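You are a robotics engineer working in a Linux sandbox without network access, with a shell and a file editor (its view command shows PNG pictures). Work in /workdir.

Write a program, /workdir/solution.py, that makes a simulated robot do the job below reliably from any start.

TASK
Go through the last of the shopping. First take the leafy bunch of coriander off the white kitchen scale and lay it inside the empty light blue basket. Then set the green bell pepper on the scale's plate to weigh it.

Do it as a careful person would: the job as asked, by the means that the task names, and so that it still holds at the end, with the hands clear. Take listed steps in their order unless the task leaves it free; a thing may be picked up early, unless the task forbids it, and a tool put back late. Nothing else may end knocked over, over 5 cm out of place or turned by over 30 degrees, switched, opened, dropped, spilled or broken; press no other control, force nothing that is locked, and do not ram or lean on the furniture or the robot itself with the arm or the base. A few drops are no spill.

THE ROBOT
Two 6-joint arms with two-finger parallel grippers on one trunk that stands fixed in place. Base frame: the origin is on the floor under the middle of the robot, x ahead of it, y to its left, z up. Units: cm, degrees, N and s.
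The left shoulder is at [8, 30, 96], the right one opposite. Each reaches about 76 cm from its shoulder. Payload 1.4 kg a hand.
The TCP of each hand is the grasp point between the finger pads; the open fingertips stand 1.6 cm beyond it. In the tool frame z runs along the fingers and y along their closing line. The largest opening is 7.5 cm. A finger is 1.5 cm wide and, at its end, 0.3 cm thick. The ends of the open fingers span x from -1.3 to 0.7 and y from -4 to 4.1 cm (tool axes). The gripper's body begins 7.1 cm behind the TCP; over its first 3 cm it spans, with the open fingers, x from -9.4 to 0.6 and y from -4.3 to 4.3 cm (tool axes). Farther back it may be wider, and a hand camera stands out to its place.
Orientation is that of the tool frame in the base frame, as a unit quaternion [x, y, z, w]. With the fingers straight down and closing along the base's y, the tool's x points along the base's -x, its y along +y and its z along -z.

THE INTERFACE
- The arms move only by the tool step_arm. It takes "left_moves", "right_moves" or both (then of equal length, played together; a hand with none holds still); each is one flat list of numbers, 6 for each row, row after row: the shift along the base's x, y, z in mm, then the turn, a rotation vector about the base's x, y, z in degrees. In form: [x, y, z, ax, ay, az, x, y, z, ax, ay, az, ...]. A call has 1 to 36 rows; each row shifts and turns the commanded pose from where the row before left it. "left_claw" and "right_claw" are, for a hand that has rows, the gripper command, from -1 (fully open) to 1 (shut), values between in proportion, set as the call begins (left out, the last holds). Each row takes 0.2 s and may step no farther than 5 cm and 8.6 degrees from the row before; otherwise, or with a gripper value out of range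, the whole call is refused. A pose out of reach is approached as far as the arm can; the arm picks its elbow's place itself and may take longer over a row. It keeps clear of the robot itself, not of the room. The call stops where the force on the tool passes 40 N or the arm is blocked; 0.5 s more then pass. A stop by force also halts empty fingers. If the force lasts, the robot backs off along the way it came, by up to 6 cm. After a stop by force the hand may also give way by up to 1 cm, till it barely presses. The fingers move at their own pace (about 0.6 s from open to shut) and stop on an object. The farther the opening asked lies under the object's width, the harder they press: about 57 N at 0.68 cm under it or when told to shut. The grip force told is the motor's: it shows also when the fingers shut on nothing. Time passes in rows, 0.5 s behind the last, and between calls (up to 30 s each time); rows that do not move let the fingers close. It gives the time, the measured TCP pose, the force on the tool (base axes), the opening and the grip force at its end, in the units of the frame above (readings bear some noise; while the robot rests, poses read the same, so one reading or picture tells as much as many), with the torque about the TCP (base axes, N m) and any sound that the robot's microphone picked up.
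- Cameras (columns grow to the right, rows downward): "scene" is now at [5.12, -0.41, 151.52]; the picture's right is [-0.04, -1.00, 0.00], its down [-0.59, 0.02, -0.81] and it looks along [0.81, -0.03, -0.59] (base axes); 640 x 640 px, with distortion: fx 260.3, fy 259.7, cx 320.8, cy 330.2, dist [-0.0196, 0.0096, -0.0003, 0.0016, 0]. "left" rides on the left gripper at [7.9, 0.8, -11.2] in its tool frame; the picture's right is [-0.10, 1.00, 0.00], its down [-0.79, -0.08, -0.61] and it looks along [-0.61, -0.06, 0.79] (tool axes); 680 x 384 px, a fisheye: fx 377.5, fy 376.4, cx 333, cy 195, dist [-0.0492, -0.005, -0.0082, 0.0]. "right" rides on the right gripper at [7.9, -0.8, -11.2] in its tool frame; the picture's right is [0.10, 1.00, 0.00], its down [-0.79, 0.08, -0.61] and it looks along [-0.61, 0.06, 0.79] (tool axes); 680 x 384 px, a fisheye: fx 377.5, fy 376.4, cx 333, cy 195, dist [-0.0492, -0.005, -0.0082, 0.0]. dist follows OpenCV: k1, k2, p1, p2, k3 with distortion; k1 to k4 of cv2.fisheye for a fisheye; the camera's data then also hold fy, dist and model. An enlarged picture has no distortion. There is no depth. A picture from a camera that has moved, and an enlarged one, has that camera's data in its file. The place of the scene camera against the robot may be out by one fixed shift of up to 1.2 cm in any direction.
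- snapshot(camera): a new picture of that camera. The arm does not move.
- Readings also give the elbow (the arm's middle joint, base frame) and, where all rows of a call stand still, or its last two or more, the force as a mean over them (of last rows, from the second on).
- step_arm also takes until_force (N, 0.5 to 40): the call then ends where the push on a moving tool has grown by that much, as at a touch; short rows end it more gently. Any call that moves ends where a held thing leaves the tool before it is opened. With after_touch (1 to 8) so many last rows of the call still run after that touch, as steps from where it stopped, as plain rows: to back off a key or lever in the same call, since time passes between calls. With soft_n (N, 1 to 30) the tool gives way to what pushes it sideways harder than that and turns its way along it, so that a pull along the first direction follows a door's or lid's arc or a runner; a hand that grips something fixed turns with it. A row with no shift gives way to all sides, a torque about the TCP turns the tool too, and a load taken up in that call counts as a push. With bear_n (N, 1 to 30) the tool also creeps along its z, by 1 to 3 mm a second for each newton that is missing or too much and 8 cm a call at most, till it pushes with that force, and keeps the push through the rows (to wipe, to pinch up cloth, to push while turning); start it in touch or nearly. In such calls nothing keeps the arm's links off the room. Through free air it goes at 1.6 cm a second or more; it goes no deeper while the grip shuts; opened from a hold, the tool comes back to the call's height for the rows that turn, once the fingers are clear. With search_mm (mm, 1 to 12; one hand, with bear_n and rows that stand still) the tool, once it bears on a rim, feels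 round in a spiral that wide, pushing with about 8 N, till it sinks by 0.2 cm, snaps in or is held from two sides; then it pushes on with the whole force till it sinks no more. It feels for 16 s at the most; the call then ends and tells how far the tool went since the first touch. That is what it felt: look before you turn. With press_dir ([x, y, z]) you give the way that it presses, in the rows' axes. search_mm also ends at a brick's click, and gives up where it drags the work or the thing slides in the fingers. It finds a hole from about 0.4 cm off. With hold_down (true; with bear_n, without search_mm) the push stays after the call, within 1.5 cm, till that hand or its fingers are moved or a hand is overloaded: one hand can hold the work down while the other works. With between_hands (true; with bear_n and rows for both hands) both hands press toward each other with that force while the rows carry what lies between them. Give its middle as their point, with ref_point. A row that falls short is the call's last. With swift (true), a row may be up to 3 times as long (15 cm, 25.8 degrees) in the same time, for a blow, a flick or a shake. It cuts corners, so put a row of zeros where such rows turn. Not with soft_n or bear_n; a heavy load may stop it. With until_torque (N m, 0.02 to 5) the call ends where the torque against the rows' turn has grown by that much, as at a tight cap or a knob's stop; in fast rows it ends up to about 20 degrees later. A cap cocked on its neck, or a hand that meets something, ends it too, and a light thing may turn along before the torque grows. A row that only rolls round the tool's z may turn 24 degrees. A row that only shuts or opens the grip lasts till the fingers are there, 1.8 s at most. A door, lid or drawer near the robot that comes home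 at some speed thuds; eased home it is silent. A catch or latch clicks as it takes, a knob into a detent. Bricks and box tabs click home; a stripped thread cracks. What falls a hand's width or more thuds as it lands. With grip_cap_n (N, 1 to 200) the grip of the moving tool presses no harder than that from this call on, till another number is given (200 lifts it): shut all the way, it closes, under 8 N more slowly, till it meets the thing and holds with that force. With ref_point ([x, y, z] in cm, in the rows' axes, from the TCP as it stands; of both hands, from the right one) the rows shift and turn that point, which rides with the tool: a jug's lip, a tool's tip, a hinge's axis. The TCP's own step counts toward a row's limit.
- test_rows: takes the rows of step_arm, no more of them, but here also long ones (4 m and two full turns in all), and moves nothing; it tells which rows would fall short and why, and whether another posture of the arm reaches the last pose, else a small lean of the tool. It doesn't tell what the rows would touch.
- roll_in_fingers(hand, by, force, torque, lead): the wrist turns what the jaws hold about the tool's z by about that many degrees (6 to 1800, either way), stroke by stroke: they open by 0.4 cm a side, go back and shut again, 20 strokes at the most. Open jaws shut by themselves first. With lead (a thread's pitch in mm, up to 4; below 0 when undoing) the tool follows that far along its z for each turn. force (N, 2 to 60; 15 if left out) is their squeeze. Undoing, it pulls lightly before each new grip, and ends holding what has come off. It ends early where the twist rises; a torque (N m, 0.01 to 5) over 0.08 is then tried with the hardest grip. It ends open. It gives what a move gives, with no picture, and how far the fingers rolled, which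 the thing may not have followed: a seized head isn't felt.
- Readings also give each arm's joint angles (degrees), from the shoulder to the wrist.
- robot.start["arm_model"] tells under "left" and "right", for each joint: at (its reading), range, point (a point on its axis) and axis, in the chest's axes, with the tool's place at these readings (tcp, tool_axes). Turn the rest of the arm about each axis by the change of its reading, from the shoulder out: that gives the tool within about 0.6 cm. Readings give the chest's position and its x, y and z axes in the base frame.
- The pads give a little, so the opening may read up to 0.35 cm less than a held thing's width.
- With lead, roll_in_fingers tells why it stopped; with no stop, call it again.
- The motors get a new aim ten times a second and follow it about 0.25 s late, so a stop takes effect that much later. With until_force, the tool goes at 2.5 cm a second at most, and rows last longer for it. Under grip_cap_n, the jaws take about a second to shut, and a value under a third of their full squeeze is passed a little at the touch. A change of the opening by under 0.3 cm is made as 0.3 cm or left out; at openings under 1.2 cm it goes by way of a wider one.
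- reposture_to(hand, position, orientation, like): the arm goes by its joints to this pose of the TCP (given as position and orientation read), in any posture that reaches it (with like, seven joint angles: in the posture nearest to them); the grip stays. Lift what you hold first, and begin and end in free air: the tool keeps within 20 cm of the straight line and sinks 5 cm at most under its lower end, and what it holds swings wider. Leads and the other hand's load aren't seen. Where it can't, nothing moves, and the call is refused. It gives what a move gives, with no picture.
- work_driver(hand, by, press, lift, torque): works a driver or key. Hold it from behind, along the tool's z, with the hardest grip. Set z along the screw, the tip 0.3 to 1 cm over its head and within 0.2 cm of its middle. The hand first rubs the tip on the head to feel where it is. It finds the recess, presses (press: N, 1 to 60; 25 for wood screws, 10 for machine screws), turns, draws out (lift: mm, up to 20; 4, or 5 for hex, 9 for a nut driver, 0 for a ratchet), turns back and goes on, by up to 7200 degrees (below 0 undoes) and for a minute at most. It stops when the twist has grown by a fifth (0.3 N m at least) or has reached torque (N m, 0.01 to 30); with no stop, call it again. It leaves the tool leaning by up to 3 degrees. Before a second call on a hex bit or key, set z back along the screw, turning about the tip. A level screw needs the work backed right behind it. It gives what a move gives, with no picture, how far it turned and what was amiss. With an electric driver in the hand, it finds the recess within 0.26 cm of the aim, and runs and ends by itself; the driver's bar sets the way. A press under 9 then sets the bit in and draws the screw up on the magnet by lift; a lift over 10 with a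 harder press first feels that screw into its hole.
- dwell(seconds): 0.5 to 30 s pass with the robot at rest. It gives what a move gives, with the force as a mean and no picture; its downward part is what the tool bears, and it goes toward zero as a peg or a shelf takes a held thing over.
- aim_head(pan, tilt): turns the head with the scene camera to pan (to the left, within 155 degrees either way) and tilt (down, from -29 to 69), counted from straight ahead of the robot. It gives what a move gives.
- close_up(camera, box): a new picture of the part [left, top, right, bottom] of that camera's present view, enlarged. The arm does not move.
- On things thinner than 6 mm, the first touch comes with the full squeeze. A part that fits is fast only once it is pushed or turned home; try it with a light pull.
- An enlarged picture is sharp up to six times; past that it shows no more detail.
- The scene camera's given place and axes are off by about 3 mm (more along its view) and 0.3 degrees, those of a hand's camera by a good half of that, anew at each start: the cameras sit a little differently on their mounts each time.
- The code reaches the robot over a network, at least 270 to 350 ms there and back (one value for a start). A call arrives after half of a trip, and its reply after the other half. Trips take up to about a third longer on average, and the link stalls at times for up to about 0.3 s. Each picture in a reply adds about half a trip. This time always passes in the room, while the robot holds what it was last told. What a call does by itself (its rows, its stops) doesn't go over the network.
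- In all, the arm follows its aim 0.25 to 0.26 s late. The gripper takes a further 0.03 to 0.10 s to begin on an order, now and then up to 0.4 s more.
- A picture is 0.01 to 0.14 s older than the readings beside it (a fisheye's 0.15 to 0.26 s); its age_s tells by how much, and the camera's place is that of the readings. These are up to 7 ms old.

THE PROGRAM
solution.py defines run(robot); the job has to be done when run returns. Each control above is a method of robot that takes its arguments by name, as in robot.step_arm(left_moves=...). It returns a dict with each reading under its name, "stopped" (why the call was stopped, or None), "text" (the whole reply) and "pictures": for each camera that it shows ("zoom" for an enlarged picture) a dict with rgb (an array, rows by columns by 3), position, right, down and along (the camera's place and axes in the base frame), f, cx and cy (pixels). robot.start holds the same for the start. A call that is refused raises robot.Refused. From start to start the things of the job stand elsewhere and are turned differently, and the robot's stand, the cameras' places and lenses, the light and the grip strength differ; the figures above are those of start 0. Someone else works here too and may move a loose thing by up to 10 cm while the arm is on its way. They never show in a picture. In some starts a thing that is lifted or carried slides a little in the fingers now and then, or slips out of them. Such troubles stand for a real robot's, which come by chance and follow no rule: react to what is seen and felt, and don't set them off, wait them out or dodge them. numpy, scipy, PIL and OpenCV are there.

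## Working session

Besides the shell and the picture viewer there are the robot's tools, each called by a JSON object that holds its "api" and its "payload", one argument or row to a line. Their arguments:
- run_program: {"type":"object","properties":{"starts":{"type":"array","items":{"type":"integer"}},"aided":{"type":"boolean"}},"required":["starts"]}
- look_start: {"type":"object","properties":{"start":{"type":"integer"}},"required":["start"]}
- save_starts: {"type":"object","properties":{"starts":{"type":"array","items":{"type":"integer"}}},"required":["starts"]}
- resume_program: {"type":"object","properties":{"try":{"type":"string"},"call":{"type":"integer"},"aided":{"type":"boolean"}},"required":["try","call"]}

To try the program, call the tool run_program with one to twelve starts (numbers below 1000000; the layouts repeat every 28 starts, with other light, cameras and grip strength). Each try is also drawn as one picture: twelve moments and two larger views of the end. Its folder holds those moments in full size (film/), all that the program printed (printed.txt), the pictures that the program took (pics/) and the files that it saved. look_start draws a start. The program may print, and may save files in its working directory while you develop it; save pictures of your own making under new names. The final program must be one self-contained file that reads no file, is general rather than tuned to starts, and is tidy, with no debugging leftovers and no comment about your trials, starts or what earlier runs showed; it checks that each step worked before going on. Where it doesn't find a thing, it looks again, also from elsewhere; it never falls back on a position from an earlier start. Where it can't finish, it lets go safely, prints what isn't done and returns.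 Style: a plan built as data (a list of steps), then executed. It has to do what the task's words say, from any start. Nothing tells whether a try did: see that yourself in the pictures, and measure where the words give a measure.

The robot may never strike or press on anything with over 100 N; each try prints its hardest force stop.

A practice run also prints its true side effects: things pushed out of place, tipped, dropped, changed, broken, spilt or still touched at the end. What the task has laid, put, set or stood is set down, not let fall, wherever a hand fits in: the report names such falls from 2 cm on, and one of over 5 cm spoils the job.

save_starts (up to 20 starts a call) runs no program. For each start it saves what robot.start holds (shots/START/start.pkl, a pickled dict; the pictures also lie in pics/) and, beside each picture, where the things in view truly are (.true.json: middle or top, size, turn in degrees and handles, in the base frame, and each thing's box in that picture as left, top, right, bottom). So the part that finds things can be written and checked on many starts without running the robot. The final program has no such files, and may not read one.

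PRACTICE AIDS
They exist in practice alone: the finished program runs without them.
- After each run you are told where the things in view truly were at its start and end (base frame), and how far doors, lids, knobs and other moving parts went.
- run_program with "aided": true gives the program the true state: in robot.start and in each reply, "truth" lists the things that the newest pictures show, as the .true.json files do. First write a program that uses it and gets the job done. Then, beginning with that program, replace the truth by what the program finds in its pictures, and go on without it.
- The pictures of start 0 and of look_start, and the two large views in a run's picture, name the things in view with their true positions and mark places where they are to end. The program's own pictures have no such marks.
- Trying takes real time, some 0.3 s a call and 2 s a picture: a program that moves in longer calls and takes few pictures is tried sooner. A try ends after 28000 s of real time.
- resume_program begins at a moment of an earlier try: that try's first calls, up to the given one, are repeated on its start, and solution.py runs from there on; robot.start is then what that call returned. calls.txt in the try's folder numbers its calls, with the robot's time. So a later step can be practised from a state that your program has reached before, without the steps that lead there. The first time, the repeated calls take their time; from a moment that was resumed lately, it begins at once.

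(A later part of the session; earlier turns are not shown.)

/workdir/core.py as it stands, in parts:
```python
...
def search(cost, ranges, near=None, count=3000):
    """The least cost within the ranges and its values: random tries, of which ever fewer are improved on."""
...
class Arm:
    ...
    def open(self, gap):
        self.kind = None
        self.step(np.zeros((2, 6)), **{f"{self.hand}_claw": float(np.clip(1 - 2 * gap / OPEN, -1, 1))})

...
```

```bash
cd /workdir && cat src/f_robot.py; cat wrapper.py
```

```text
# ---------------------------------------------------------------- moving and looking

class Arm:
    """One arm: its latest reading, the posture that it aims at (its soft joints lag behind), and what it holds."""

    def __init__(self, robot, hand):
        self.robot, self.hand, self.reading = robot, hand, robot.start
        self.park = np.array([55.0 * HANDS[hand], -15, 85, 70, 0, 0])
        self.aim = self.posture
        self.kind = self.grip = None

    @property
    def pose(self):
        return (np.array(self.reading[f"{self.hand}_position"], float),
                Rotation.from_quat(self.reading[f"{self.hand}_orientation"]).as_matrix())

    @property
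    def posture(self):
        return posture_of(self.hand, self.pose)[0]

    @property
    def gap(self):
        return float(self.reading[f"{self.hand}_finger_gap"])

    @property
    def held(self):
        return Thing.held(self.kind, self.pose, self.grip)

    def balls(self):
        return arm_balls(self.hand, self.posture, self.gap)

    def load(self):
        """Balls that cover what the hand holds, in the tool frame."""
        if not self.kind:
            return np.zeros((0, 4))
        return np.c_[spread(self.grip, self.kind.balls[:, :3]), self.kind.balls[:, 3]]

    def step(self, rows, **options):
        """Run rows; a stop, or fingers that have shut on nothing, is a setback."""
        try:
            self.reading = self.robot.step_arm(**{f"{self.hand}_moves": np.ravel(rows).tolist()}, **options)
        except self.robot.Refused as refusal:
            self.aim = self.posture
            raise Setback(f"the {self.hand} arm refused a move ({refusal})") from refusal
        if self.reading["stopped"]:
            self.aim = self.posture
        if self.kind and self.gap < 0.25 * self.kind.width:
            name, self.kind = self.kind.name, None
            raise Setback(f"the {name} is not in the {self.hand} hand")
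        if self.reading["stopped"]:
            raise Setback(f"the {self.hand} arm stopped ({self.reading['stopped']})")

    def move(self, postures, pace=3.0):
        """Move through postures at up to pace cm a row, easing in and out."""
        def rows_of(way):
            positions, rotations = pose_of(self.hand, way)
            turns = Rotation.from_matrix(rotations[1:] @ np.swapaxes(rotations[:-1], -1, -2))
            return np.c_[10 * np.diff(positions, axis=0), np.degrees(turns.as_rotvec())]

        way = np.vstack([self.aim, postures])
        way = resample(way, np.arange(len(way)), np.linspace(0, len(way) - 1, 600))
        rows = rows_of(way)
        effort = np.r_[0, np.cumsum(np.maximum(length(rows[:, :3]) / 10, length(rows[:, 3:]) / 2.2) / pace + 1e-9)]
        count = int(np.ceil(effort[-1]))
        way = resample(way, effort, effort[-1] * np.r_[0, np.arange(0.5, count), count] / count)
        for first in range(0, len(way) - 1, 36):
            stretch = way[first:first + 37]
            self.aim = stretch[-1]
            self.step(rows_of(stretch))
            miss = length(self.pose[0] - pose_of(self.hand, self.aim)[0])
            if miss > 3:
                self.aim = self.posture
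            if miss > 6:
                raise Setback(f"the {self.hand} arm fell short of its aim")

    def line_to(self, pose):
        """Postures along the straight way to a pose."""
        position, rotation = self.pose
        twist = Rotation.from_matrix(pose[1] @ rotation.T).as_rotvec()
        return np.array([nearest_posture(self.hand, (position + k * (pose[0] - position),
                                                     Rotation.from_rotvec(k * twist).as_matrix() @ rotation))
                         for k in np.linspace(0, 1, 13)[1:]])

    def settle(self, pose, pace=1.0):
        """Slide to a pose and make up for what the joints' friction holds back."""
        self.move(self.line_to(pose), pace)
        goal = self.aim
        for _ in range(3):
            if length(self.pose[0] - pose_of(self.hand, goal)[0]) > 0.25:
                self.move([np.clip(self.aim + goal - self.posture, LOWEST - 2, HIGHEST + 2)], pace)

    def touch_down(self):
        """Sink until the hand or its load bears lightly on what is below."""
        lag = self.aim - self.posture
        for _ in range(8):
            height = self.pose[0][2]
            self.step(np.zeros((12, 6)), bear_n=2, press_dir=[0, 0, -1])
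            self.aim = self.posture + lag
            if height - self.pose[0][2] < 2.5:
                return

    def back_off(self, room):
        self.move(self.line_to(standing_off(room, self.hand, self.pose, self.gap, STANDOFF)), 1.0)

    def open(self, gap):
        self.kind = None
        self.step(np.zeros((2, 6)), **{f"{self.hand}_claw": float(np.clip(1 - 2 * gap / OPEN, -1, 1))})

    def shut(self, kind, grip):
        """Shut the fingers on a thing; the order is given twice, since a jolt on closing halts them."""
        order = {f"{self.hand}_claw": 1.0, "grip_cap_n": kind.squeeze}
        with suppress(Setback):
            self.step(np.zeros((6, 6)), **order)
        self.kind, self.grip = kind, grip
        self.step(np.zeros((4, 6)), **order)

    def grasp(self, kind, pose, grip):
        """Grip a thing at a pose; if the soft joints shift meanwhile and leave the grip shallow, grip anew."""
        for left in (2, 1, 0):
            self.shut(kind, grip)
            lacking = (pose[0] - self.pose[0]) @ pose[1]
            self.grip = grip[0] + lacking * (X + Z), grip[1]
            if lacking[2] < 0.5 or not left:
                return
            self.open(OPEN)
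            self.settle(pose)


class Eyes:
    """The head camera and the hands' cameras."""

    def __init__(self, robot, arms):
        self.robot, self.arms = robot, arms
        self.lens = robot.start["pictures"]["scene"]

    def blockers(self, kind):
        """Balls that cover both arms and what they hold, other than the kind of thing looked for."""
        loads = [arm.held for arm in self.arms.values() if arm.kind not in (None, kind)]
        return joined(*(part.balls() for part in [*self.arms.values(), *loads]))

    def wide(self, pan, tilt):
        self.robot.aim_head(pan=pan, tilt=tilt)
        return View(self.robot.snapshot(camera="scene")["pictures"]["scene"], self.blockers(None), 1.5)

    def close(self, point, size, kind=None):
        """An enlarged picture of so many cm round a point."""
        distance = np.hypot(*point[:2]) - np.hypot(*self.lens["position"][:2])
        height = self.lens["position"][2] - point[2]
        self.robot.aim_head(pan=float(np.degrees(np.arctan2(point[1], point[0]))),
                            tilt=float(min(np.degrees(np.arctan2(height, distance)), 68)))
        half = size / 2 * self.lens["f"] / np.hypot(distance, height)
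        box = [int(self.lens[axis] + side * half) for side in (-1, 1) for axis in ("cx", "cy")]
        return View(self.robot.close_up(camera="scene", box=box)["pictures"]["zoom"], self.blockers(kind), 1.5)

    def hand_view(self, arm):
        """A picture from a hand's camera, once the arm has come to rest."""
        arm.reading = self.robot.dwell(seconds=0.6)
        (centres, radii), other = arm.balls(), self.arms[OTHER[arm.hand]].balls()
        blockers = joined((centres[IN_SIGHT], radii[IN_SIGHT]), (other[0], other[1] + 0.7))
        return View(self.robot.snapshot(camera=arm.hand)["pictures"][arm.hand], blockers, 0.3)

    def survey(self, wanted):
        """Find the things afresh; the head turns on until the scale, the basket and the wanted thing are found."""
        room, misfits = Room(), {}
        for pan, tilt in ((0, 48), (-30, 44), (30, 44), (0, 36)):
            view = self.wide(pan, tilt)
            if SCALE not in room.things:
                room = room.having(find_scale(view, np.array([57, 5, COUNTER]), (24, 45)))
            for _, point in blue_patches(view):
                if BASKET not in room.things:
                    room = room.having(find_basket(self.close(point, 56)))
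            for point in green_spots(view):
                if len(misfits) < 2 and all(room.things[kind].distance(point) > 2 for kind in misfits):
                    for thing, misfit in find_greens(self.close(point, 34), room, point):
                        if misfit < misfits.get(thing.kind, np.inf):
                            room, misfits[thing.kind] = room.having(thing), misfit
            if all(kind in room.things for kind in (SCALE, BASKET, wanted)):
                break
        return room

    def glance(self, room, kind):
        """Where the head camera now sees a thing that the arms may partly hide; None if it cannot tell."""
        thing = room.things[kind]
        if kind is SCALE:
            return find_scale(self.close(thing.centre, 56), thing.centre, (12, 12), thing.yaw + np.arange(-80, 81, 4))
        if kind is BASKET:
            return refind(self.close(thing.centre + 7 * Z, 60), room, thing, (4, 4, 0.01, 20, 0.01), 12)
        view = self.close(thing.centre, 40)
        return next((seen for seen, _ in find_greens(view, room, thing.centre)
                     if seen.kind is kind and view.shows(seen.outline()).all()), None)

    def peer(self, arm, room, thing, doubt=1.0):
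        """Where a hand's camera sees a thing that should be about here; None if it isn't.

        Doubt is below 1 for a thing that this hand has just seen; such a thing may pass out of its view.
        """
        view, aloft = self.hand_view(arm), thing.centre[2] > room.ground(thing.centre) + thing.kind.height + 2
        leeway = (1.3, 1.3, 1.3, 3, 3) if aloft else (1.3, 1.3, 0.8, thing.kind.sway, 0.5)
        seen = refind(view, room, thing, doubt * np.array(leeway), 4)
        return seen or (thing if doubt < 1 and view.shows(thing.outline()).mean() < 0.15 else None)

    def peer_at_load(self, arm):
        """Where a hand's camera sees what that hand holds."""
        held, sway = arm.held, arm.kind.sway
        return refind(self.hand_view(arm), Room(), held, (0.6, 0.6, 0.6, sway, sway), 4, held.local(arm.pose[0])[0])

    def sight_load(self, room, arm):
        """Where the head camera sees what a hand holds, which is not quite where the joints' readings put it."""
        held, sway = arm.held, arm.kind.sway
        return refind(self.close(held.centre, 40, held.kind), room, held, (1.5, 1.5, 0.7, sway, sway), 4)


import sys; sys.path.insert(0,'/workdir')
import dev
def run(robot):
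    dev.run(robot)
```

```bash
cd /workdir && ls runs/033_start98012/film runs/033_start98012/pics | head -70; sed -n 60,80p runs/033_start98012/calls.txt | cut -c1-200; grep -n "^ *\(6[4-9]\|7[0-7]\) " runs/033_start98012/log.txt | cut -c1-260; cat dev.py
```

```text
runs/033_start98012/film:
00_0s.png
01_18s.png
02_49s.png
03_70s.png
04_101s.png
05_124s.png
06_151s.png
07_182s.png
08_210s.png
09_240s.png
10_285s.png
11_313s.png

runs/033_start98012/pics:
000_left.json
000_left.png
000_right.json
000_right.png
000_scene.json
000_scene.png
011_scene.json
011_scene.png
013_zoom.json
013_zoom.png
016_zoom.json
016_zoom.png
018_zoom.json
018_zoom.png
024_zoom.json
024_zoom.png
026_left.json
026_left.png
030_left.json
030_left.png
035_left.json
035_left.png
044_left.json
044_left.png
050_left.json
050_left.png
056_right.json
056_right.png
060_right.json
060_right.png
065_right.json
065_right.png
076_right.json
076_right.png
080_right.json
080_right.png
082_zoom.json
082_zoom.png
084_zoom.json
084_zoom.png
096_right.json
096_right.png
100_scene.json
100_scene.png
102_zoom.json
102_zoom.png
104_zoom.json
104_zoom.png
106_zoom.json
106_zoom.png
109_scene.json
109_scene.png
111_zoom.json
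111_zoom.png
113_zoom.json
60 158.4 s step_arm
61 159.8 s dwell
62 160.2 s snapshot
63 162.2 s aim_head
64 162.6 s close_up
65 164.3 s aim_head
66 164.7 s close_up
67 171.3 s step_arm
68 172.9 s step_arm
69 174.2 s step_arm
70 175.7 s step_arm
71 176.9 s step_arm
72 180.2 s step_arm
73 181.6 s step_arm
74 184.2 s step_arm
75 185.7 s dwell
76 186.0 s snapshot
77 194.7 s step_arm
78 196.2 s aim_head
79 196.5 s snapshot
80 199.3 s aim_head
68: 64 162.2 glance basket [ 64.08 -11.19  86.  ] -20 p-0 ERR [ 1.98 -0.29  0.  ] -0.6 misfit 0.51
69: 66 164.3 LOAD coriander [ 66.29  -5.71 108.6 ] -12 p-21 ERR [-0.31 -0.31  1.7 ] -3.9 zspan 11.6 misfit 0.15 | read coriander [ 65.87  -5.2  108.41] -12 p-21 ERR [-0.73  0.2   1.51] -4.3 zspan 11.6
70: 66 164.3 LAY 6.8 [   0.31    0.29   -0.73 -157.73   -6.86]
71: 66 164.3 way clearance 1.1 2s
72: 67 171.3     right 16  -> [69.07 -9.86 92.41] gap 2.52 F [-5.1 -1.1 -0.2] 
73: 67 171.3 MOVED blue basket [ 2.3 -0.6 -2. ]
74: 68 172.9     right 4  -> [68.95 -9.94 91.47] gap 2.52 F [-8.1 -2.2 -0.4] 
75: 69 174.2     right 2  -> [ 69.02 -10.03  91.25] gap 2.52 F [-9.7 -1.9  0.6] 
76: 70 175.7     right 2  -> [ 68.89 -10.09  90.41] gap 2.52 F [-15.9  -3.6   0.5] 
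77: 71 176.9     right 2  -> [ 68.88 -10.09  90.41] gap 2.52 F [-2.8 -0.6  0.7] 
78: 71 176.9 settled [-0.07 -0.01 -0.25] 0.5 deg [13.64 64.34 35.66 32.19  8.5  28.35]
79: 72 180.2     right 12 {'bear_n': 2, 'press_dir': [0, 0, -1]} -> [69.22 -9.97 89.37] gap 2.52 F [4.4 0.9 2.9] 
80: 72 180.2 MOVED blue basket [0.5 0.1 0. ]
81: 72 180.2 touched [69.22 -9.97 89.37]
82: 73 181.6     right 2 {'right_claw': -0.15200000000000014} -> [69.59 -9.88 89.73] gap 4.33 F [3.2 0.8 3.2] 
83: 74 184.2     right 9  -> [ 70.81 -12.25  92.47] gap 4.33 F [-11.   -1.1  -3.4] 
84: 74 184.2 MOVED blue basket [ 0.1 -0.6  2. ]
85: 76 185.7 peer right coriander [ 66.   -10.34  89.65] -3 p-0 ERR [-0.5  -0.14  1.55] -1.1 zspan 4.1 misfit 0.15  
86: 76 185.7 way clearance -0.2 1s
87: 77 194.7     right 31  -> [ 22.12 -53.51 113.63] gap 4.33 F [ 2.1 -1.8  3.9] 
import numpy as np, pickle, time, functools
import core as C
from core import *
np.set_printoptions(precision=2,suppress=True,linewidth=200)
NAMES={'coriander':'coriander bunch','pepper':'green pepper','basket':'blue basket','scale':'kitchen scale'}
LOG=open('log.txt','w');STATE={'n':0,'T':{},'t':0};DATA=[]
def log(*a): print('%3d %5.1f'%(STATE['n'],STATE['t']),*a,file=LOG,flush=True)
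class Proxy:
    def __init__(s,r): s._r=r;s.start=r.start;s.Refused=r.Refused
    def __getattr__(s,name):
        f=getattr(s._r,name)
        def g(**k):
            r=f(**k);STATE['n']+=1;STATE['t']=r.get('t',STATE['t'])
            if r.get('pictures'):
                STATE['T']={t['name']:t for t in r.get('truth',[])};STATE['pic']=list(r['pictures'].values())[0];STATE['r']=r;moved()
            if name=='step_arm':
                h='left' if 'left_moves' in k else 'right'
                o={a:b for a,b in k.items() if 'moves' not in a}
                extra=[(a,b) for a,b in r.items() if 'reach' in a or 'sound' in a]
                if r['stopped'] or extra: log('TEXT',' | '.join(l for l in r['text'].split('\n') if not l.startswith(('left_','right_','chest','head')))[:600])
                log('   ',h,len(k[h+'_moves'])//6,o or '','->',np.array(r[h+'_position']),'gap',r[h+'_finger_gap'],'F',np.array(r[h+'_wrist_force']),r['stopped'] or '')
                if r.get('truth'): STATE['T']={t['name']:t for t in r['truth']};moved()
            return r
        return g
def true(kind):
    t=STATE['T'].get(NAMES[kind.name])
    return t and Thing(kind,np.array(t.get('centre',t.get('top')),float),t['yaw']+(90 if kind is SCALE else 0))
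def show(th):
    if not th: return 'None'
    s='%s %s %.0f p%.0f'%(th.kind.name,th.centre,th.yaw,th.pitch);t=true(th.kind)
    if t:
        if th.kind in(BASKET,SCALE): t.centre[2]=86
        s+=' ERR %s %.1f'%(th.centre-t.centre,wrapped(th.yaw-t.yaw,180 if th.kind is BASKET else 360))
        T=STATE['T'][NAMES[th.kind.name]]
        if th.kind is CORIANDER and 'foot_top_z' in T: s+=' zspan %.1f'%np.ptp(T['foot_top_z'])
    return s
def hook(owner,name,after):
    f=getattr(owner,name)
    @functools.wraps(f)
    def g(*a,**k):
        t0=time.time();r=f(*a,**k);after(r,time.time()-t0,*a,**k);return r
    setattr(owner,name,g)
def plain(t): return t and (t.kind.name,t.centre,t.yaw,t.pitch,t.roll)
FIRST={}
def moved():
    for name,t in STATE['T'].items():
        c=np.r_[t.get('centre',t.get('top'))[:2],t.get('yaw',0)/8]
        if name not in('coriander bunch','green pepper','green bean') and 'handle' not in name and 'button' not in name and length(c-FIRST.setdefault(name,c))>0.25: log('MOVED',name,(c-FIRST[name])*[1,1,8]);FIRST[name]=c
def keep(tag,**k):
    r=STATE['r'];DATA.append(dict(tag=tag,n=STATE['n'],pic=STATE['pic'],truth=STATE['T'],read={a:b for a,b in r.items() if a.startswith(('left','right'))},**k));pickle.dump(DATA,open('data.pkl','wb'))
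hook(C,'find_greens',lambda r,dt,*a:log('greens',[(show(t),'%.2f'%m) for t,m in r[:3]]))
hook(C,'find_by_basket',lambda r,dt,*a:log('PERCHED',show(r)))
hook(Eyes,'survey',lambda r,dt,*a:[log('SURVEY',show(t)) for t in r.things.values()])
hook(Eyes,'glance',lambda r,dt,s,room,kind:log('glance',show(r),'misfit %.2f'%STATE.get('misfit',-1)))
hook(Eyes,'peer',lambda r,dt,s,arm,room,thing,*a,**k:log('held' if arm.kind is thing.kind else 'peer',arm.hand,show(r),'misfit %.2f'%STATE.get('misfit',-1),'' if r else 'guess '+show(thing),
     'along %.1f'%r.local(arm.pose[0])[0] if r and arm.kind is thing.kind else ''))
hook(Eyes,'peer_at_load',lambda r,dt,s,arm:log('held',arm.hand,show(r),'misfit %.2f'%STATE.get('misfit',-1),'along %.1f'%r.local(arm.pose[0])[0] if r else 'guess '+show(arm.held)))
hook(Eyes,'sight_load',lambda r,dt,s,room,arm:log('LOAD',show(r),'misfit %.2f'%STATE.get('misfit',-1),'| read',show(arm.held)))
hook(Arm,'touch_down',lambda r,dt,s:log('touched',s.pose[0]))
hook(C,'refind',lambda r,dt,view,room,thing,leeway,stray,pivot=0.0:keep('refind',guess=plain(thing),things=[plain(t) for t in room.things.values()],leeway=leeway,stray=stray,pivot=pivot,blockers=view.blockers,margin=view.margin,seen=plain(r)))
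hook(C,'fit',lambda r,dt,*a,**k:STATE.update(misfit=r[1]))
hook(C,'choose_grip',lambda r,dt,*a,**k:log('GRIP',r[0],r[1],np.array(r[2]),'%.0fs'%dt))
hook(C,'choose_laying',lambda r,dt,*a,**k:log('LAY %.1f'%r[0],r[1]))
hook(C,'choose_meeting',lambda r,dt,*a,**k:log('MEET',r and (r[0][0],r[1],np.array(r[2])),'%.0fs'%dt))
hook(C,'plan_way',lambda r,dt,room,hand,a,b,gap,load,head:log('way clearance %.1f'%way_clearance(room,hand,r,gap,load)[0].min(),'%.0fs'%dt))
hook(Arm,'settle',lambda r,dt,s,pose,*a:log('settled',s.pose[0]-pose[0],'%.1f deg'%np.degrees(Rotation.from_matrix(s.pose[1]@pose[1].T).magnitude()),s.posture))
def run(robot):
    _print=print
    C.print=lambda *a:(log('PRINT',*a),_print(*a))
    import faults;faults.install(robot,log)
    C.run(Proxy(robot))
```

```bash
cd /workdir && python3 -c "
from PIL import Image
d='runs/033_start98012/'
a=[Image.open(d+f).convert('RGB') for f in ('film/07_182s.png','pics/082_zoom.png','pics/096_right.png','pics/080_right.png')]
print([i.size for i in a])
W=Image.new('RGB',(1400,1100))
x=0
W.paste(a[0].resize((700,int(700*a[0].size[1]/a[0].size[0]))),(0,0))
W.paste(a[1].resize((700,700)),(700,0))
W.paste(a[2],(0,705));W.paste(a[3],(700,705))
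W.save('/tmp/v.png')"
```

```text
[(640, 400), (640, 640), (680, 384), (680, 384)]
```

View /tmp/v.png

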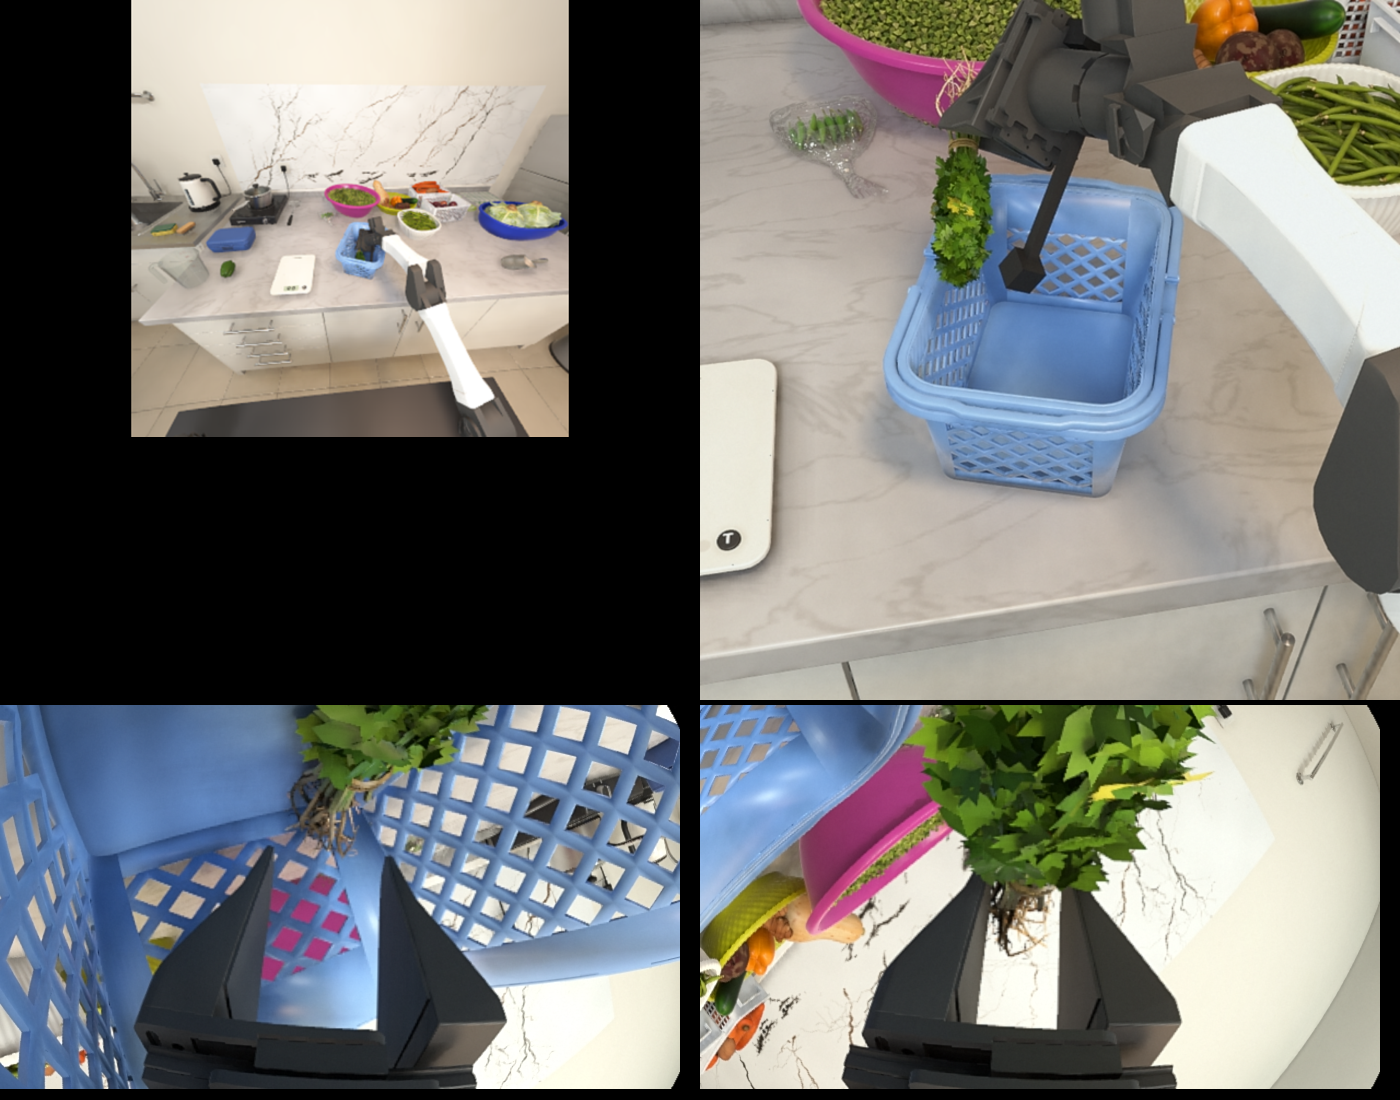

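```bash
cd /workdir && cat > /tmp/st.py <<'E'
import glob,re,numpy as np,os
np.set_printoptions(precision=2,suppress=True,linewidth=200)
def vec(s): return np.array([float(x) for x in s.split()])
rows=[]
for f in sorted(glob.glob('runs/*/log.txt')):
    L=open(f).read().split('\n'); b=None; mv=np.zeros(3); rec=None; hand=None; lay=None
    for i,l in enumerate(L):
        m=re.search(r'(glance|SURVEY) basket \[(.*?)\].*ERR \[(.*?)\]',l)
        if m and rec is None: b=(vec(m[2]),vec(m[3]))
        m=re.search(r'held (left|right) coriander',l)
        if m and rec is None: hand=m[1]
        m=re.search(r'LOAD coriander \[(.*?)\].*?ERR \[(.*?)\].*read coriander \[(.*?)\].*?ERR \[(.*?)\]',l)
        if m and rec is None and b:
            rec=(vec(m[1]),vec(m[2]),vec(m[4]))
            m=re.search(r'LAY (\S+) \[(.*?)\]',L[i+1]); lay=vec(m[2]) if m else None
        m=re.search(r'MOVED blue basket \[(.*?)\]',l)
        if m and rec is not None: mv+=vec(m[1])
    if rec is not None and 'FAULTS' in L[0] and L[0].strip().endswith('[]') or rec is not None and 'FAULTS' not in L[0]:
        s=int(re.search(r'start(\d+)',f)[1])
        rel=rec[1][:2]-b[1][:2]
        out=b[0][:2]/np.linalg.norm(b[0][:2])
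        rows.append((f[5:8],s,s%28,hand,rel@out,rel@[-out[1],out[0]],rec[2][2],rec[1][2],np.hypot(*mv[:2]),mv[:2]@out,lay))
for r in rows: print('%s %6d L%2d %5s radial %5.1f side %5.1f | zread %5.1f zseen %5.1f | moved %4.1f out %4.1f'%r[:-1],r[-1][:3] if r[-1] is not None else '')
a=np.array([r[4:10] for r in rows]);print(len(a),a.mean(0),a.std(0),np.abs(a).max(0))
print(np.corrcoef(a.T))
E
python3 /tmp/st.py
```

```text
010      2 L 2 right radial   1.8 side   0.3 | zread  -2.1 zseen  -1.8 | moved  0.0 out  0.0 [-0.48 -0.4   0.86]
010     23 L23 right radial   0.3 side  -0.1 | zread  -0.5 zseen  -0.2 | moved  0.0 out  0.0 [0.16 0.08 0.69]
011      1 L 1 right radial  -2.4 side  -0.1 | zread   1.8 zseen   1.6 | moved  0.0 out  0.0 [-0.34 -0.23 -0.82]
011     10 L10  left radial  -0.3 side   1.2 | zread   0.7 zseen   0.9 | moved  0.0 out  0.0 [-0.45 -0.61 -0.76]
011     12 L12 right radial  -1.0 side  -0.4 | zread   1.2 zseen   1.0 | moved  0.0 out  0.0 [ 0.46  0.35 -0.73]
011     37 L 9 right radial   1.5 side   0.2 | zread  -0.1 zseen  -0.6 | moved  0.0 out  0.0 [ 0.46  0.33 -0.86]
011     41 L13 right radial  -0.8 side  -0.2 | zread   0.5 zseen   0.5 | moved  0.0 out  0.0 [ 0.49  0.27 -0.77]
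012     38 L10  left radial  -1.3 side   0.3 | zread   0.8 zseen   0.7 | moved  1.1 out -0.8 [-0.08 -0.56 -0.49]
012     40 L12 right radial  -2.0 side  -0.7 | zread   1.6 zseen   1.4 | moved  1.7 out  1.1 [ 0.21  0.27 -0.7 ]
012     47 L19 right radial  -1.0 side  -0.1 | zread   0.4 zseen   0.8 | moved  0.6 out  0.5 [ 0.04 -0.12  0.54]
012     69 L13 right radial   0.1 side  -0.1 | zread  -0.3 zseen  -0.0 | moved  0.6 out -0.3 [ 0.31  0.29 -0.72]
013     45 L17  left radial   0.0 side  -0.1 | zread   0.0 zseen   0.0 | moved  0.7 out -0.6 [-0.63 -0.36  0.86]
013     48 L20 right radial  -1.1 side  -0.4 | zread   1.0 zseen   1.2 | moved  1.2 out  1.2 [ 0.23  0.18 -0.73]
013     50 L22 right radial  -1.3 side  -0.1 | zread  -0.1 zseen  -0.1 | moved  0.8 out -0.5 [ 0.29 -0.41 -0.32]
013     52 L24 right radial  -1.0 side   0.4 | zread   1.1 zseen   1.1 | moved  1.1 out  1.1 [0.28 0.04 0.73]
013     53 L25 right radial  -2.0 side  -0.1 | zread   1.9 zseen   1.7 | moved  2.7 out  2.0 [ 0.3   0.14 -0.76]
013     54 L26 right radial  -0.8 side   0.2 | zread   0.3 zseen   0.4 | moved  0.0 out  0.0 [-0.14 -0.18 -0.66]
013     55 L27 right radial  -0.1 side  -0.2 | zread   0.5 zseen   0.5 | moved  0.0 out  0.0 [ 0.28 -0.04  0.21]
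013     66 L10  left radial  -0.3 side   0.1 | zread   0.7 zseen   0.6 | moved  0.0 out  0.0 [ 0.01 -0.52 -0.65]
014   2800 L 0 right radial  -0.3 side   0.0 | zread  -0.3 zseen  -0.3 | moved  0.0 out  0.0 [-0.19 -0.48 -0.52]
014   2829 L 1 right radial  -0.9 side   1.4 | zread   1.2 zseen   1.1 | moved  0.6 out -0.1 [ 0.   -0.3  -0.46]
014   2888 L 4 right radial  -0.7 side  -0.2 | zread   0.7 zseen   0.8 | moved  0.0 out  0.0 [ 0.16 -0.1   0.49]
014   2919 L 7 right radial   0.6 side   0.2 | zread  -1.1 zseen  -0.3 | moved  0.7 out  0.7 [0.26 0.15 0.79]
014   2948 L 8 right radial  -1.1 side  -0.4 | zread   0.7 zseen   0.9 | moved  0.0 out  0.0 [ 0.07 -0.01  0.57]
014   2979 L11 right radial  -1.6 side   0.1 | zread   1.1 zseen   1.0 | moved  0.0 out  0.0 [-0.24  0.06 -0.78]
014   3010 L14 right radial  -1.3 side  -0.3 | zread   0.6 zseen   0.5 | moved  0.0 out  0.0 [-0.06 -0.4  -0.53]
014   3039 L15 right radial  -1.0 side  -0.1 | zread   0.7 zseen   1.0 | moved  0.0 out  0.0 [-0.11 -0.09 -0.44]
014   3068 L16 right radial  -0.4 side  -0.2 | zread   1.3 zseen   1.2 | moved  0.0 out  0.0 [-0.1   0.18 -0.47]
019     57 L 1 right radial  -1.9 side   0.0 | zread   1.7 zseen   1.1 | moved  0.9 out  0.9 [-0.43 -0.28 -0.86]
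019     61 L 5 right radial  -0.0 side  -0.1 | zread  -0.6 zseen  -0.4 | moved  0.0 out  0.0 [ 0.2  -0.17  0.27]
025    466 L18 right radial   0.5 side  -0.1 | zread   0.7 zseen   0.6 | moved  0.7 out -0.3 [ 0.46 -0.35  0.15]
028 280015 L15 right radial  -1.1 side  -0.0 | zread   0.8 zseen   1.1 | moved  0.0 out  0.0 [-0.12 -0.14 -0.46]
033 168003 L 3 right radial  -0.8 side   0.5 | zread   0.4 zseen   0.6 | moved  0.4 out -0.3 [-0.04 -0.29 -0.48]
033  98012 L12 right radial  -2.3 side  -0.4 | zread   1.5 zseen   1.7 | moved  3.1 out  3.0 [ 0.31  0.29 -0.73]
34 [-0.7   0.02  0.57  0.6   0.49  0.22] [0.95 0.4  0.84 0.73 0.75 0.74] [2.39 1.38 2.08 1.8  3.1  3.05]
[[ 1.    0.24 -0.82 -0.84 -0.46 -0.43]
 [ 0.24  1.   -0.13 -0.13 -0.19 -0.26]
 [-0.82 -0.13  1.    0.96  0.39  0.39]
 [-0.84 -0.13  0.96  1.    0.43  0.45]
 [-0.46 -0.19  0.39  0.43  1.    0.79]
 [-0.43 -0.26  0.39  0.45  0.79  1.  ]]
```

```bash
cd /workdir && cat > /tmp/st2.py <<'E'
import glob,re,numpy as np,os
np.set_printoptions(precision=2,suppress=True,linewidth=200)
def vec(s): return np.array([float(x) for x in s.split()])
rows=[]
for f in sorted(glob.glob('runs/*/log.txt')):
    L=open(f).read().split('\n'); hand=None; pos={}
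    s=int(re.search(r'start(\d+)',f)[1])
    if 'FAULTS' in L[0] and not L[0].strip().endswith('[]'): continue
    for i,l in enumerate(L):
        m=re.search(r'     (left|right) \d+ .*-> \[(.*?)\]',l)
        if m: pos[m[1]]=vec(m[2]); hand=m[1]
        m=re.search(r'LOAD (\w+) \[(.*?)\].*?ERR \[(.*?)\].*read \w+ \[(.*?)\].*?ERR \[(.*?)\]',l)
        if m:
            sh=np.array([8,30 if hand=='left' else -30])
            rows.append((s,m[1],hand,np.linalg.norm(pos[hand][:2]-sh),*vec(m[5]),*vec(m[3])))
for k in('coriander','pepper'):
  for h in('left','right'):
    a=np.array([r[3:] for r in rows if r[1]==k and r[2]==h])
    if len(a)>2:
        print(k,h,len(a),'mean',a.mean(0),'sd',a.std(0),'fit z~reach',np.polyfit(a[:,0],a[:,3],1),np.corrcoef(a[:,0],a[:,3])[0,1].round(2))
for r in sorted(rows,key=lambda r:(r[1],r[3])): print(r[0],r[0]%28,r[1][0],r[2][0],'%.0f'%r[3],np.array(r[4:7]),end=' | ')
E
python3 /tmp/st2.py; cat src/b_arm.py; grep -n "def refind" -A32 src/e_see.py;  grep -n "^def fit" -A40 src/e_see.py
```

```text
coriander left 4 mean [62.19 -0.02 -0.38  0.53  0.41  0.43  0.55] sd [3.31 0.29 0.2  0.31 0.71 0.44 0.31] fit z~reach [-0.09  6.12] -0.96
coriander right 30 mean [55.24  0.75 -0.08  0.57  0.29 -0.02  0.6 ] sd [8.32 1.56 0.69 0.88 1.04 0.46 0.77] fit z~reach [ 0.01 -0.06] 0.11
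pepper left 27 mean [52.37  0.23 -0.32 -0.23  0.43  0.24 -0.16] sd [5.22 0.47 0.54 1.02 0.83 0.75 0.93] fit z~reach [ 0.05 -2.97] 0.27
2919 7 c r 43 [ 0.82  0.75 -1.1 ] | 3068 16 c r 44 [ 0.4  -0.2   1.26] | 466 18 c r 44 [0.92 0.15 0.74] | 55 27 c r 45 [ 0.44 -0.15  0.48] | 54 26 c r 46 [ 0.41 -0.32  0.35] | 168003 3 c r 47 [ 0.25 -0.38  0.44] | 3010 14 c r 47 [-0.46  0.05  0.64] | 280015 15 c r 47 [ 0.44 -0.17  0.83] | 3039 15 c r 48 [ 0.33 -0.08  0.73] | 2979 11 c r 48 [-0.09  0.1   1.14] | 2948 8 c r 49 [ 0.3  -0.3   0.72] | 2888 4 c r 50 [-0.03 -0.27  0.72] | 47 19 c r 50 [ 0.03 -0.47  0.43] | 2800 0 c r 53 [ 0.71  0.04 -0.26] | 23 23 c r 53 [ 0.64  0.07 -0.48] | 61 5 c r 55 [ 0.34 -0.11 -0.56] | 57 1 c r 57 [ 0.05 -1.27  1.67] | 1 1 c r 59 [ 0.09 -0.18  1.82] | 66 10 c l 59 [-0.08 -0.54  0.65] | 2829 1 c r 60 [1.09 0.09 1.2 ] | 38 10 c l 61 [-0.09 -0.07  0.76] | 10 10 c l 61 [-0.34 -0.56  0.72] | 2 2 c r 62 [ 2.9  -2.55 -2.08] | 52 24 c r 62 [1.41 0.97 1.12] | 53 25 c r 62 [-0.44 -0.16  1.95] | 48 20 c r 64 [-0.16 -0.42  1.02] | 37 9 c r 64 [ 5.89  1.09 -0.05] | 12 12 c r 66 [4.69 0.26 1.21] | 40 12 c r 66 [-0.57  0.17  1.58] | 69 13 c r 66 [ 0.54  0.   -0.32] | 41 13 c r 66 [3.8  1.39 0.47] | 98012 12 c r 66 [-0.73  0.2   1.51] | 45 17 c l 68 [ 0.45 -0.33  0.  ] | 50 22 c r 68 [-1.41 -0.84 -0.09] | 66 10 p l 42 [-0.4   0.03  0.45] | 94 10 p l 43 [-0.62 -0.23  0.1 ] | 466 18 p l 45 [ 0.19 -0.09 -0.69] | 2859 3 p r 47 [ 0.59 -0.42 -0.45] | 2919 7 p l 47 [-0.3  -1.13  1.11] | 45 17 p l 47 [ 0.21  0.02 -0.58] | 55 27 p l 48 [ 0.32 -0.55  0.56] | 2 2 p l 48 [ 0.18  0.33 -1.42] | 2 2 p l 49 [ 0.43  0.24 -1.58] | 2 2 p l 49 [ 0.33  0.23 -1.01] | 52 24 p l 50 [-0.32  0.35 -0.62] | 53 25 p l 50 [ 0.37 -0.49  0.09] | 6 6 p l 51 [ 0.03  0.14 -0.54] | 40 12 p l 53 [ 0.6   0.05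 -1.64] | 2948 8 p l 53 [ 0.87 -0.18 -0.8 ] | 3068 16 p l 53 [ 0.03 -0.26 -0.34] | 98012 12 p l 54 [ 1.23 -0.22 -1.54] | 48 20 p l 54 [ 0.68 -0.14 -0.86] | 50 22 p l 55 [ 0.63 -0.51  0.61] | 69 13 p l 55 [ 1.01  0.13 -1.47] | 47 19 p l 55 [ 0.26 -0.13 -0.73] | 41 13 p l 56 [ 0.98  0.08 -1.43] | 3010 14 p l 57 [-0.15 -1.61  1.38] | 2800 0 p l 58 [ 0.16 -1.08  0.8 ] | 168003 3 p l 60 [-0.51 -1.45  1.72] | 280015 15 p l 60 [ 0.29 -0.44  0.25] | 3039 15 p l 60 [-0.11 -0.33  0.27] | 2888 4 p l 61 [-0.13 -1.31  1.79] | # ---------------------------------------------------------------- the robot's arms

HANDS = {"left": 1, "right": -1}
OTHER = {"left": "right", "right": "left"}
UPPER_ARM, FOREARM, FOREARM_KINK, WRIST = 26.4, 25.22, 13.76, 7.4
WRIST_TO_TCP = np.array([4.4, 0, 16.63])
CAMERA, CAMERA_AXIS = np.array([7.9, 0, -11.2]), np.array([-0.61, 0, 0.79])
OPEN = 7.5
SAG = 2.5     # by how much a hand may be lower than it is read
DOWN = turn(Y, 180)
# A posture is (swing, shoulder, elbow, wrist pitch, wrist yaw, roll). A straighter elbow would sway.
LOWEST = np.array([-100, -40, 35, -80, -70, -113])
HIGHEST = np.array([100, 95, 155, 85, 70, 113])

# Balls (x, y, z, radius) that cover a finger, from its inner face out, and the rest of the hand.
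FINGER = np.array([
    [0.25, 0.2, 1.35, 0.25], [-0.85, 0.2, 1.35, 0.25], [0.2, 0.45, 0, 0.5], [-1.9, 0.45, 0, 0.5],
    [-0.1, 0.8, -2, 0.85], [-3.4, 0.8, -2, 0.8], [-0.5, 1.2, -4, 1.2], [-3, 1.2, -4, 1.2],
    [-5.6, 1.1, -4.2, 1.1], [-0.6, 2.2, -6.3, 1.3], [-3.2, 2.2, -6.3, 1.3], [-5.8, 2.2, -6.4, 1.3],
    [-8.3, 2.3, -6.5, 1.3]])
PALM = np.array([[x, y, -8.2, 1.3] for x in (-8.3, -4.4, -0.5) for y in (-3.2, 0, 3.2)])
HOUSING = np.array([
    [-4.4, 0, -11.5, 3.1], [-4.4, 0, -14.5, 3.1], [-4.4, 0, -17.5, 3.5], [-8, 1, -10.8, 1.7],
    [-8, -1, -10.8, 1.7], [0, 0, -12.5, 0.7], [1.8, 0, -12.4, 0.7], [3.6, 0, -12.4, 0.8], [5.4, 0, -12.3, 0.8],
    [8.6, 0.8, -12.2, 1.6], [8.6, -0.8, -12.2, 1.6]])
TIPS = slice(0, 8)
IN_SIGHT = slice(0, 2 * len(FINGER) + len(PALM))
HAND = slice(0, IN_SIGHT.stop + len(HOUSING))


def arm_root(hand):
    return np.array([6.0, 30.0 * HANDS[hand], 96.0])


def arm_frame(hand, posture):
    """The tool's pose and the joints (shoulder, elbow, wrist, wrist motor) for postures."""
    swing, shoulder, elbow, pitch, yaw, roll = np.moveaxis(np.asarray(posture, float), -1, 0)
    plane = turn(Z, swing)
    wrist = plane @ turn(Y, shoulder + elbow + pitch - 180)
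    joints = [arm_root(hand) + 2 * plane[..., 0]]
    joints.append(joints[-1] + UPPER_ARM * (plane @ turn(Y, shoulder))[..., 2])
    joints.append(joints[-1] + FOREARM * (plane @ turn(Y, shoulder + elbow - FOREARM_KINK))[..., 2])
    centre = joints[-1] - WRIST * wrist[..., 2]
    rotation = wrist @ turn(X, yaw) @ DOWN @ turn(Z, roll)
    return (centre + rotation @ WRIST_TO_TCP, rotation), joints + [centre + 4.5 * wrist[..., 0]]


def pose_of(hand, posture):
    return arm_frame(hand, posture)[0]


def posture_of(hand, pose):
    """The posture for tool poses, and how many cm the arm could still stretch (below 0: out of reach)."""
    position, rotation = pose
    centre = position - rotation @ WRIST_TO_TCP - arm_root(hand)
    swing = np.degrees(np.arctan2(centre[..., 1], centre[..., 0]))
    tool = turn(Z, -swing) @ rotation
    tilt = np.arctan2(tool[..., 0, 2], -tool[..., 2, 2])
    yaw = np.arcsin(np.clip(tool[..., 1, 2], -1, 1))
    unrolled = np.stack([-np.cos(tilt), 0 * tilt, -np.sin(tilt)], -1)
    roll = np.arctan2(-(unrolled * tool[..., 1]).sum(-1), (unrolled * tool[..., 0]).sum(-1))
    out = length(centre[..., :2]) - 2 - WRIST * np.sin(tilt)
    up = centre[..., 2] + WRIST * np.cos(tilt)
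    span = np.hypot(out, up)
    bend = np.arccos(np.clip((span ** 2 - UPPER_ARM ** 2 - FOREARM ** 2) / (2 * UPPER_ARM * FOREARM), -1, 1))
    shoulder = np.arctan2(out, up) - np.arctan2(FOREARM * np.sin(bend), UPPER_ARM + FOREARM * np.cos(bend))
    elbow = bend + np.radians(FOREARM_KINK)
    angles = np.degrees(np.stack([shoulder, elbow, np.pi - tilt - shoulder - elbow, yaw, roll], -1))
    return np.concatenate([swing[..., None], angles], -1), UPPER_ARM + FOREARM - span


def beyond_limits(posture, spare=0.0):
    return over(posture, HIGHEST - spare) + over(-posture, -LOWEST - spare)


def nearest_posture(hand, pose):
    """The posture that reaches the pose's position with the tool leaning outward no more than it must."""
    position, rotation = pose
    outward = (position - arm_root(hand)) * [1, 1, 0]
    leans = np.arange(0, 70, 0.5)
    postures, slack = posture_of(hand, (position, turn(np.cross(outward, Z) / length(outward), leans) @ rotation))
    cost = beyond_limits(postures).sum(-1) + 10 * over(0, slack) + 0.01 * leans
    return np.clip(postures[np.argmin(cost)], LOWEST, HIGHEST)


def hand_balls(gap):
    """Balls that cover a hand, in the tool frame, the fingertips first."""
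    finger = FINGER + [0, gap / 2, 0, 0]
    fingers = np.stack([finger, finger * [1, -1, 1, 1]], 1).reshape(-1, 4)
    return np.vstack([fingers, PALM, HOUSING])


def arm_balls(hand, posture, gap):
    """Centres and radii of balls that cover the hand and its arm."""
    pose, (shoulder, elbow, wrist, motor) = arm_frame(hand, posture)
    balls = hand_balls(gap)
    links = ([motor] + [wrist + (elbow - wrist) * k / 5 for k in range(6)]
             + [elbow + (shoulder - elbow) * k / 4 for k in range(1, 5)])
    radii = np.r_[balls[:, 3], 3.8, 5, np.full(len(links) - 2, 4.5)]
    return np.concatenate([spread(pose, balls[:, :3]), np.stack(links, -2)], -2), radii


135:def refind(view, room, thing, leeway, stray, pivot=0.0):
136-    """Fit a thing that shows within so many cm of where it should; None if nothing there fits.
137-
138-    The things of its colour are first shifted together onto that colour, to tell which pixels are whose.
139-    """
140-    scale = view.pixels_per_cm(thing.centre)
141-    mask = view.blue if thing.kind is BASKET else solid(view.green, scale) if thing.kind is CORIANDER else view.green
142-    kin = [thing] + [other for kind, other in room.things.items() if {kind, thing.kind} == {CORIANDER, PEPPER}
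143-                     and (unit(other.outline() - view.origin) @ view.axes[2]).min() > 0.25]
144-    reach, drawing = int(stray * scale), np.max([view.silhouette(other) for other in kin], 0)
145-    shifts = np.indices((2 * reach + 1,) * 2).T - reach
146-    overlap = cv2.matchTemplate(np.pad(mask, reach).astype(np.float32), drawing.astype(np.float32), cv2.TM_CCORR)
147-    shift = shifts.reshape(-1, 2)[np.argmax(overlap - 0.3 * (shifts ** 2).sum(-1))]
148-    gaps = [cv2.distanceTransform(1 - view.silhouette(other, shift), cv2.DIST_L2, 3) for other in kin]
149-    mine = mask & (gaps[0] < stray / 2 * scale) & np.all([gaps[0] < gap for gap in gaps[1:]], 0)
150-    patches = [pixels for pixels in blobs(mine, 4, max(0.4 * scale ** 2, 150))
151-               if (gaps[0][pixels[:, 1], pixels[:, 0]] == 0).mean() > 0.4]
152-    if not patches:
153-        return None
154-    seen, misfit = fit(view, np.vstack(patches), thing, leeway, (-10, 10), pivot, least=0)
155-    return seen if misfit < 0.6 else None
156-
157-
158-def blue_patches(view):
159-    """Patches of blue on the counter near the robot, each with the point that it lies at."""
160-    scale = view.f / 85
161-    for pixels in blobs(view.blue, 0.5 * scale, 30 * scale ** 2):
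162-        point = view.on_level(pixels.mean(0), COUNTER + 6)[0]
163-        if COUNTER_FRONT < point[0] < 100 and abs(point[1]) < 90:
164-            yield pixels, point
165-
166-
167-def find_basket(view):
95:def fit(view, pixels, guess, leeway, turns=(0,), pivot=0.0, least=9):
96-    """Fit a thing's outline to a patch of pixels; returns the thing and the misfit in cm.
97-
98-    The patch's and the outline's reach are compared in 36 directions. Where the patch ends at a blocker,
99-    a deep shadow or the picture's edge, the outline may reach farther; least directions must be free of that.
100-    Leeway is how far x, y, z, yaw and pitch may lie from the guess, turning about the pivot on its axis.
101-    """
102-    rays = view.rays(cv2.convexHull(pixels.astype(np.int32))[:, 0])
103-    ahead = unit(rays.mean(0))
104-    across = unit(np.cross(ahead, view.axes[0]))
105-    a = np.linspace(0, 2 * np.pi, 36, endpoint=False)
106-    directions = np.outer(np.cos(a), across) + np.outer(np.sin(a), np.cross(ahead, across))
107-    distance = length(guess.centre - view.origin)
108-
109-    def reach(vectors):
110-        return distance * (vectors / np.maximum(vectors @ ahead, 0.2 * length(vectors))[:, None]) @ directions.T
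111-
112-    seen, corners = reach(rays), guess.outline()
113-    corners = corners[reach(corners - view.origin).argmax(0)]
114-    edge = view.origin + length(corners - view.origin)[:, None] * rays[seen.argmax(0)]
115-    whole = view.shows(edge) & view.shows(corners) & (view.sample(view.dark, edge + 0.7 * directions) < 0.5)
116-
117-    def moved(values):
118-        thing = replace(guess, centre=guess.point(pivot * X) + values[:3], yaw=guess.yaw + values[3],
119-                        pitch=guess.pitch + values[4])
120-        return replace(thing, centre=thing.point(-pivot * X))
121-
122-    def misses(values):
123-        miss = reach(moved(values).outline() - view.origin).max(0) + values[5] - seen.max(0)
124-        return np.where(whole, miss, np.minimum(miss, 0))
125-
126-    def errors(values):
127-        miss = misses(values) / 0.5
128-        return np.r_[miss / (1 + miss ** 2) ** 0.25, values[:5] / leeway, values[5] / 0.1]
129-
130-    best = min((least_squares(errors, [0, 0, 0, yaw, 0, 0], x_scale=[1, 1, 1, 10, 10, 0.3], max_nfev=40)
131-                for yaw in turns), key=lambda result: result.cost).x
132-    return moved(best), np.sqrt((misses(best) ** 2).sum() / max(whole.sum(), 9)) if whole.sum() >= least else np.inf
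133-
134-
135-def refind(view, room, thing, leeway, stray, pivot=0.0):
```

```bash
cd /workdir && cat > /tmp/st3.py <<'E'
import glob,re,numpy as np,os
np.set_printoptions(precision=2,suppress=True,linewidth=200)
def vec(s): return np.array([float(x) for x in s.split()])
rows=[]
for f in sorted(glob.glob('runs/*/log.txt')):
    L=open(f).read().split('\n'); est={}; heldz=None; how={}
    s=int(re.search(r'start(\d+)',f)[1])
    if 'FAULTS' in L[0] and not L[0].strip().endswith('[]'): continue
    hand=None;surv={}
    for i,l in enumerate(L):
        m=re.search(r'SURVEY (coriander|pepper) \[(.*?)\]',l)
        if m: surv[m[1]]=vec(m[2]); heldz=None
        m=re.search(r'peer (left|right) (coriander|pepper) \[(.*?)\]',l)
        if m and m[2] in surv:
            z=vec(m[3])[2]
            if heldz is None: est[m[1]]=z-surv[m[2]][2]; how[m[1]]='direct'
            elif m[1]!=heldz[0] and heldz[0] in est: est[m[1]]=est[heldz[0]]+z-heldz[1]; how[m[1]]='passed'
        m=re.search(r'held (left|right) (coriander|pepper) \[(.*?)\]',l)
        if m: heldz=(m[1],vec(m[3])[2]); hand=m[1]
        m=re.search(r'LOAD (\w+) \[(.*?)\].*?ERR \[(.*?)\].*read \w+ \[(.*?)\].*?ERR \[(.*?)\]',l)
        if m and hand in est: rows.append((s,m[1],hand,how[hand],est[hand],vec(m[5])[2]))
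for k in('coriander','pepper'):
  for h in('direct','passed'):
    a=np.array([r[4:] for r in rows if r[1]==k and r[3]==h])
    if len(a)>2:
        print(k,h,len(a),'mean',a.mean(0),'sd',a.std(0),'corr',np.corrcoef(a.T)[0,1].round(2),'fit',np.polyfit(*a.T,1),'rms raw',np.sqrt((a[:,1]**2).mean()).round(2),'rms resid',[np.sqrt(((a[:,1]-g*a[:,0])**2).mean()).round(2) for g in(.5,.7,1)])
for r in rows:
    if r[1]=='coriander': print(r[0],r[0]%28,r[2][0],r[3][0],'%.1f %.1f'%r[4:],end=' | ')
E
python3 /tmp/st3.py
```

```text
coriander direct 20 mean [0.48 0.53] sd [0.94 0.71] corr 0.82 fit [0.61 0.24] rms raw 0.88 rms resid [np.float64(0.51), np.float64(0.46), np.float64(0.55)]
coriander passed 14 mean [2.58 0.62] sd [5.63 0.99] corr 0.15 fit [0.03 0.55] rms raw 1.17 rms resid [np.float64(2.92), np.float64(4.1), np.float64(5.91)]
pepper direct 28 mean [-0.09 -0.23] sd [0.97 1.  ] corr 0.9 fit [ 0.92 -0.15] rms raw 1.03 rms resid [np.float64(0.63), np.float64(0.52), np.float64(0.47)]
2 2 r p 0.2 -2.1 | 23 23 r d -1.3 -0.5 | 1 1 r d 2.5 1.8 | 10 10 l d 0.1 0.7 | 12 12 r p 2.9 1.2 | 37 9 r p -0.7 -0.1 | 41 13 r p -0.6 0.5 | 38 10 l d 0.2 0.8 | 40 12 r p 2.7 1.6 | 47 19 r p 1.4 0.4 | 69 13 r p 0.2 -0.3 | 45 17 l d 0.0 0.0 | 48 20 r p 1.6 1.0 | 50 22 r p 0.0 -0.1 | 52 24 r p 1.2 1.1 | 53 25 r p 0.8 1.9 | 54 26 r d 1.1 0.3 | 55 27 r d 1.3 0.5 | 66 10 l d 0.3 0.7 | 2800 0 r d 0.1 -0.3 | 2829 1 r p 1.7 1.2 | 2888 4 r d 0.5 0.7 | 2919 7 r d -1.6 -1.1 | 2948 8 r p 22.5 0.7 | 2979 11 r d -0.0 1.1 | 3010 14 r d 0.8 0.6 | 3039 15 r d 0.5 0.7 | 3068 16 r d 0.9 1.3 | 57 1 r d 2.1 1.7 | 61 5 r d -0.2 -0.6 | 466 18 r d 1.4 0.7 | 280015 15 r d 0.6 0.8 | 168003 3 r d 0.2 0.4 | 98012 12 r p 2.1 1.5 | 
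```

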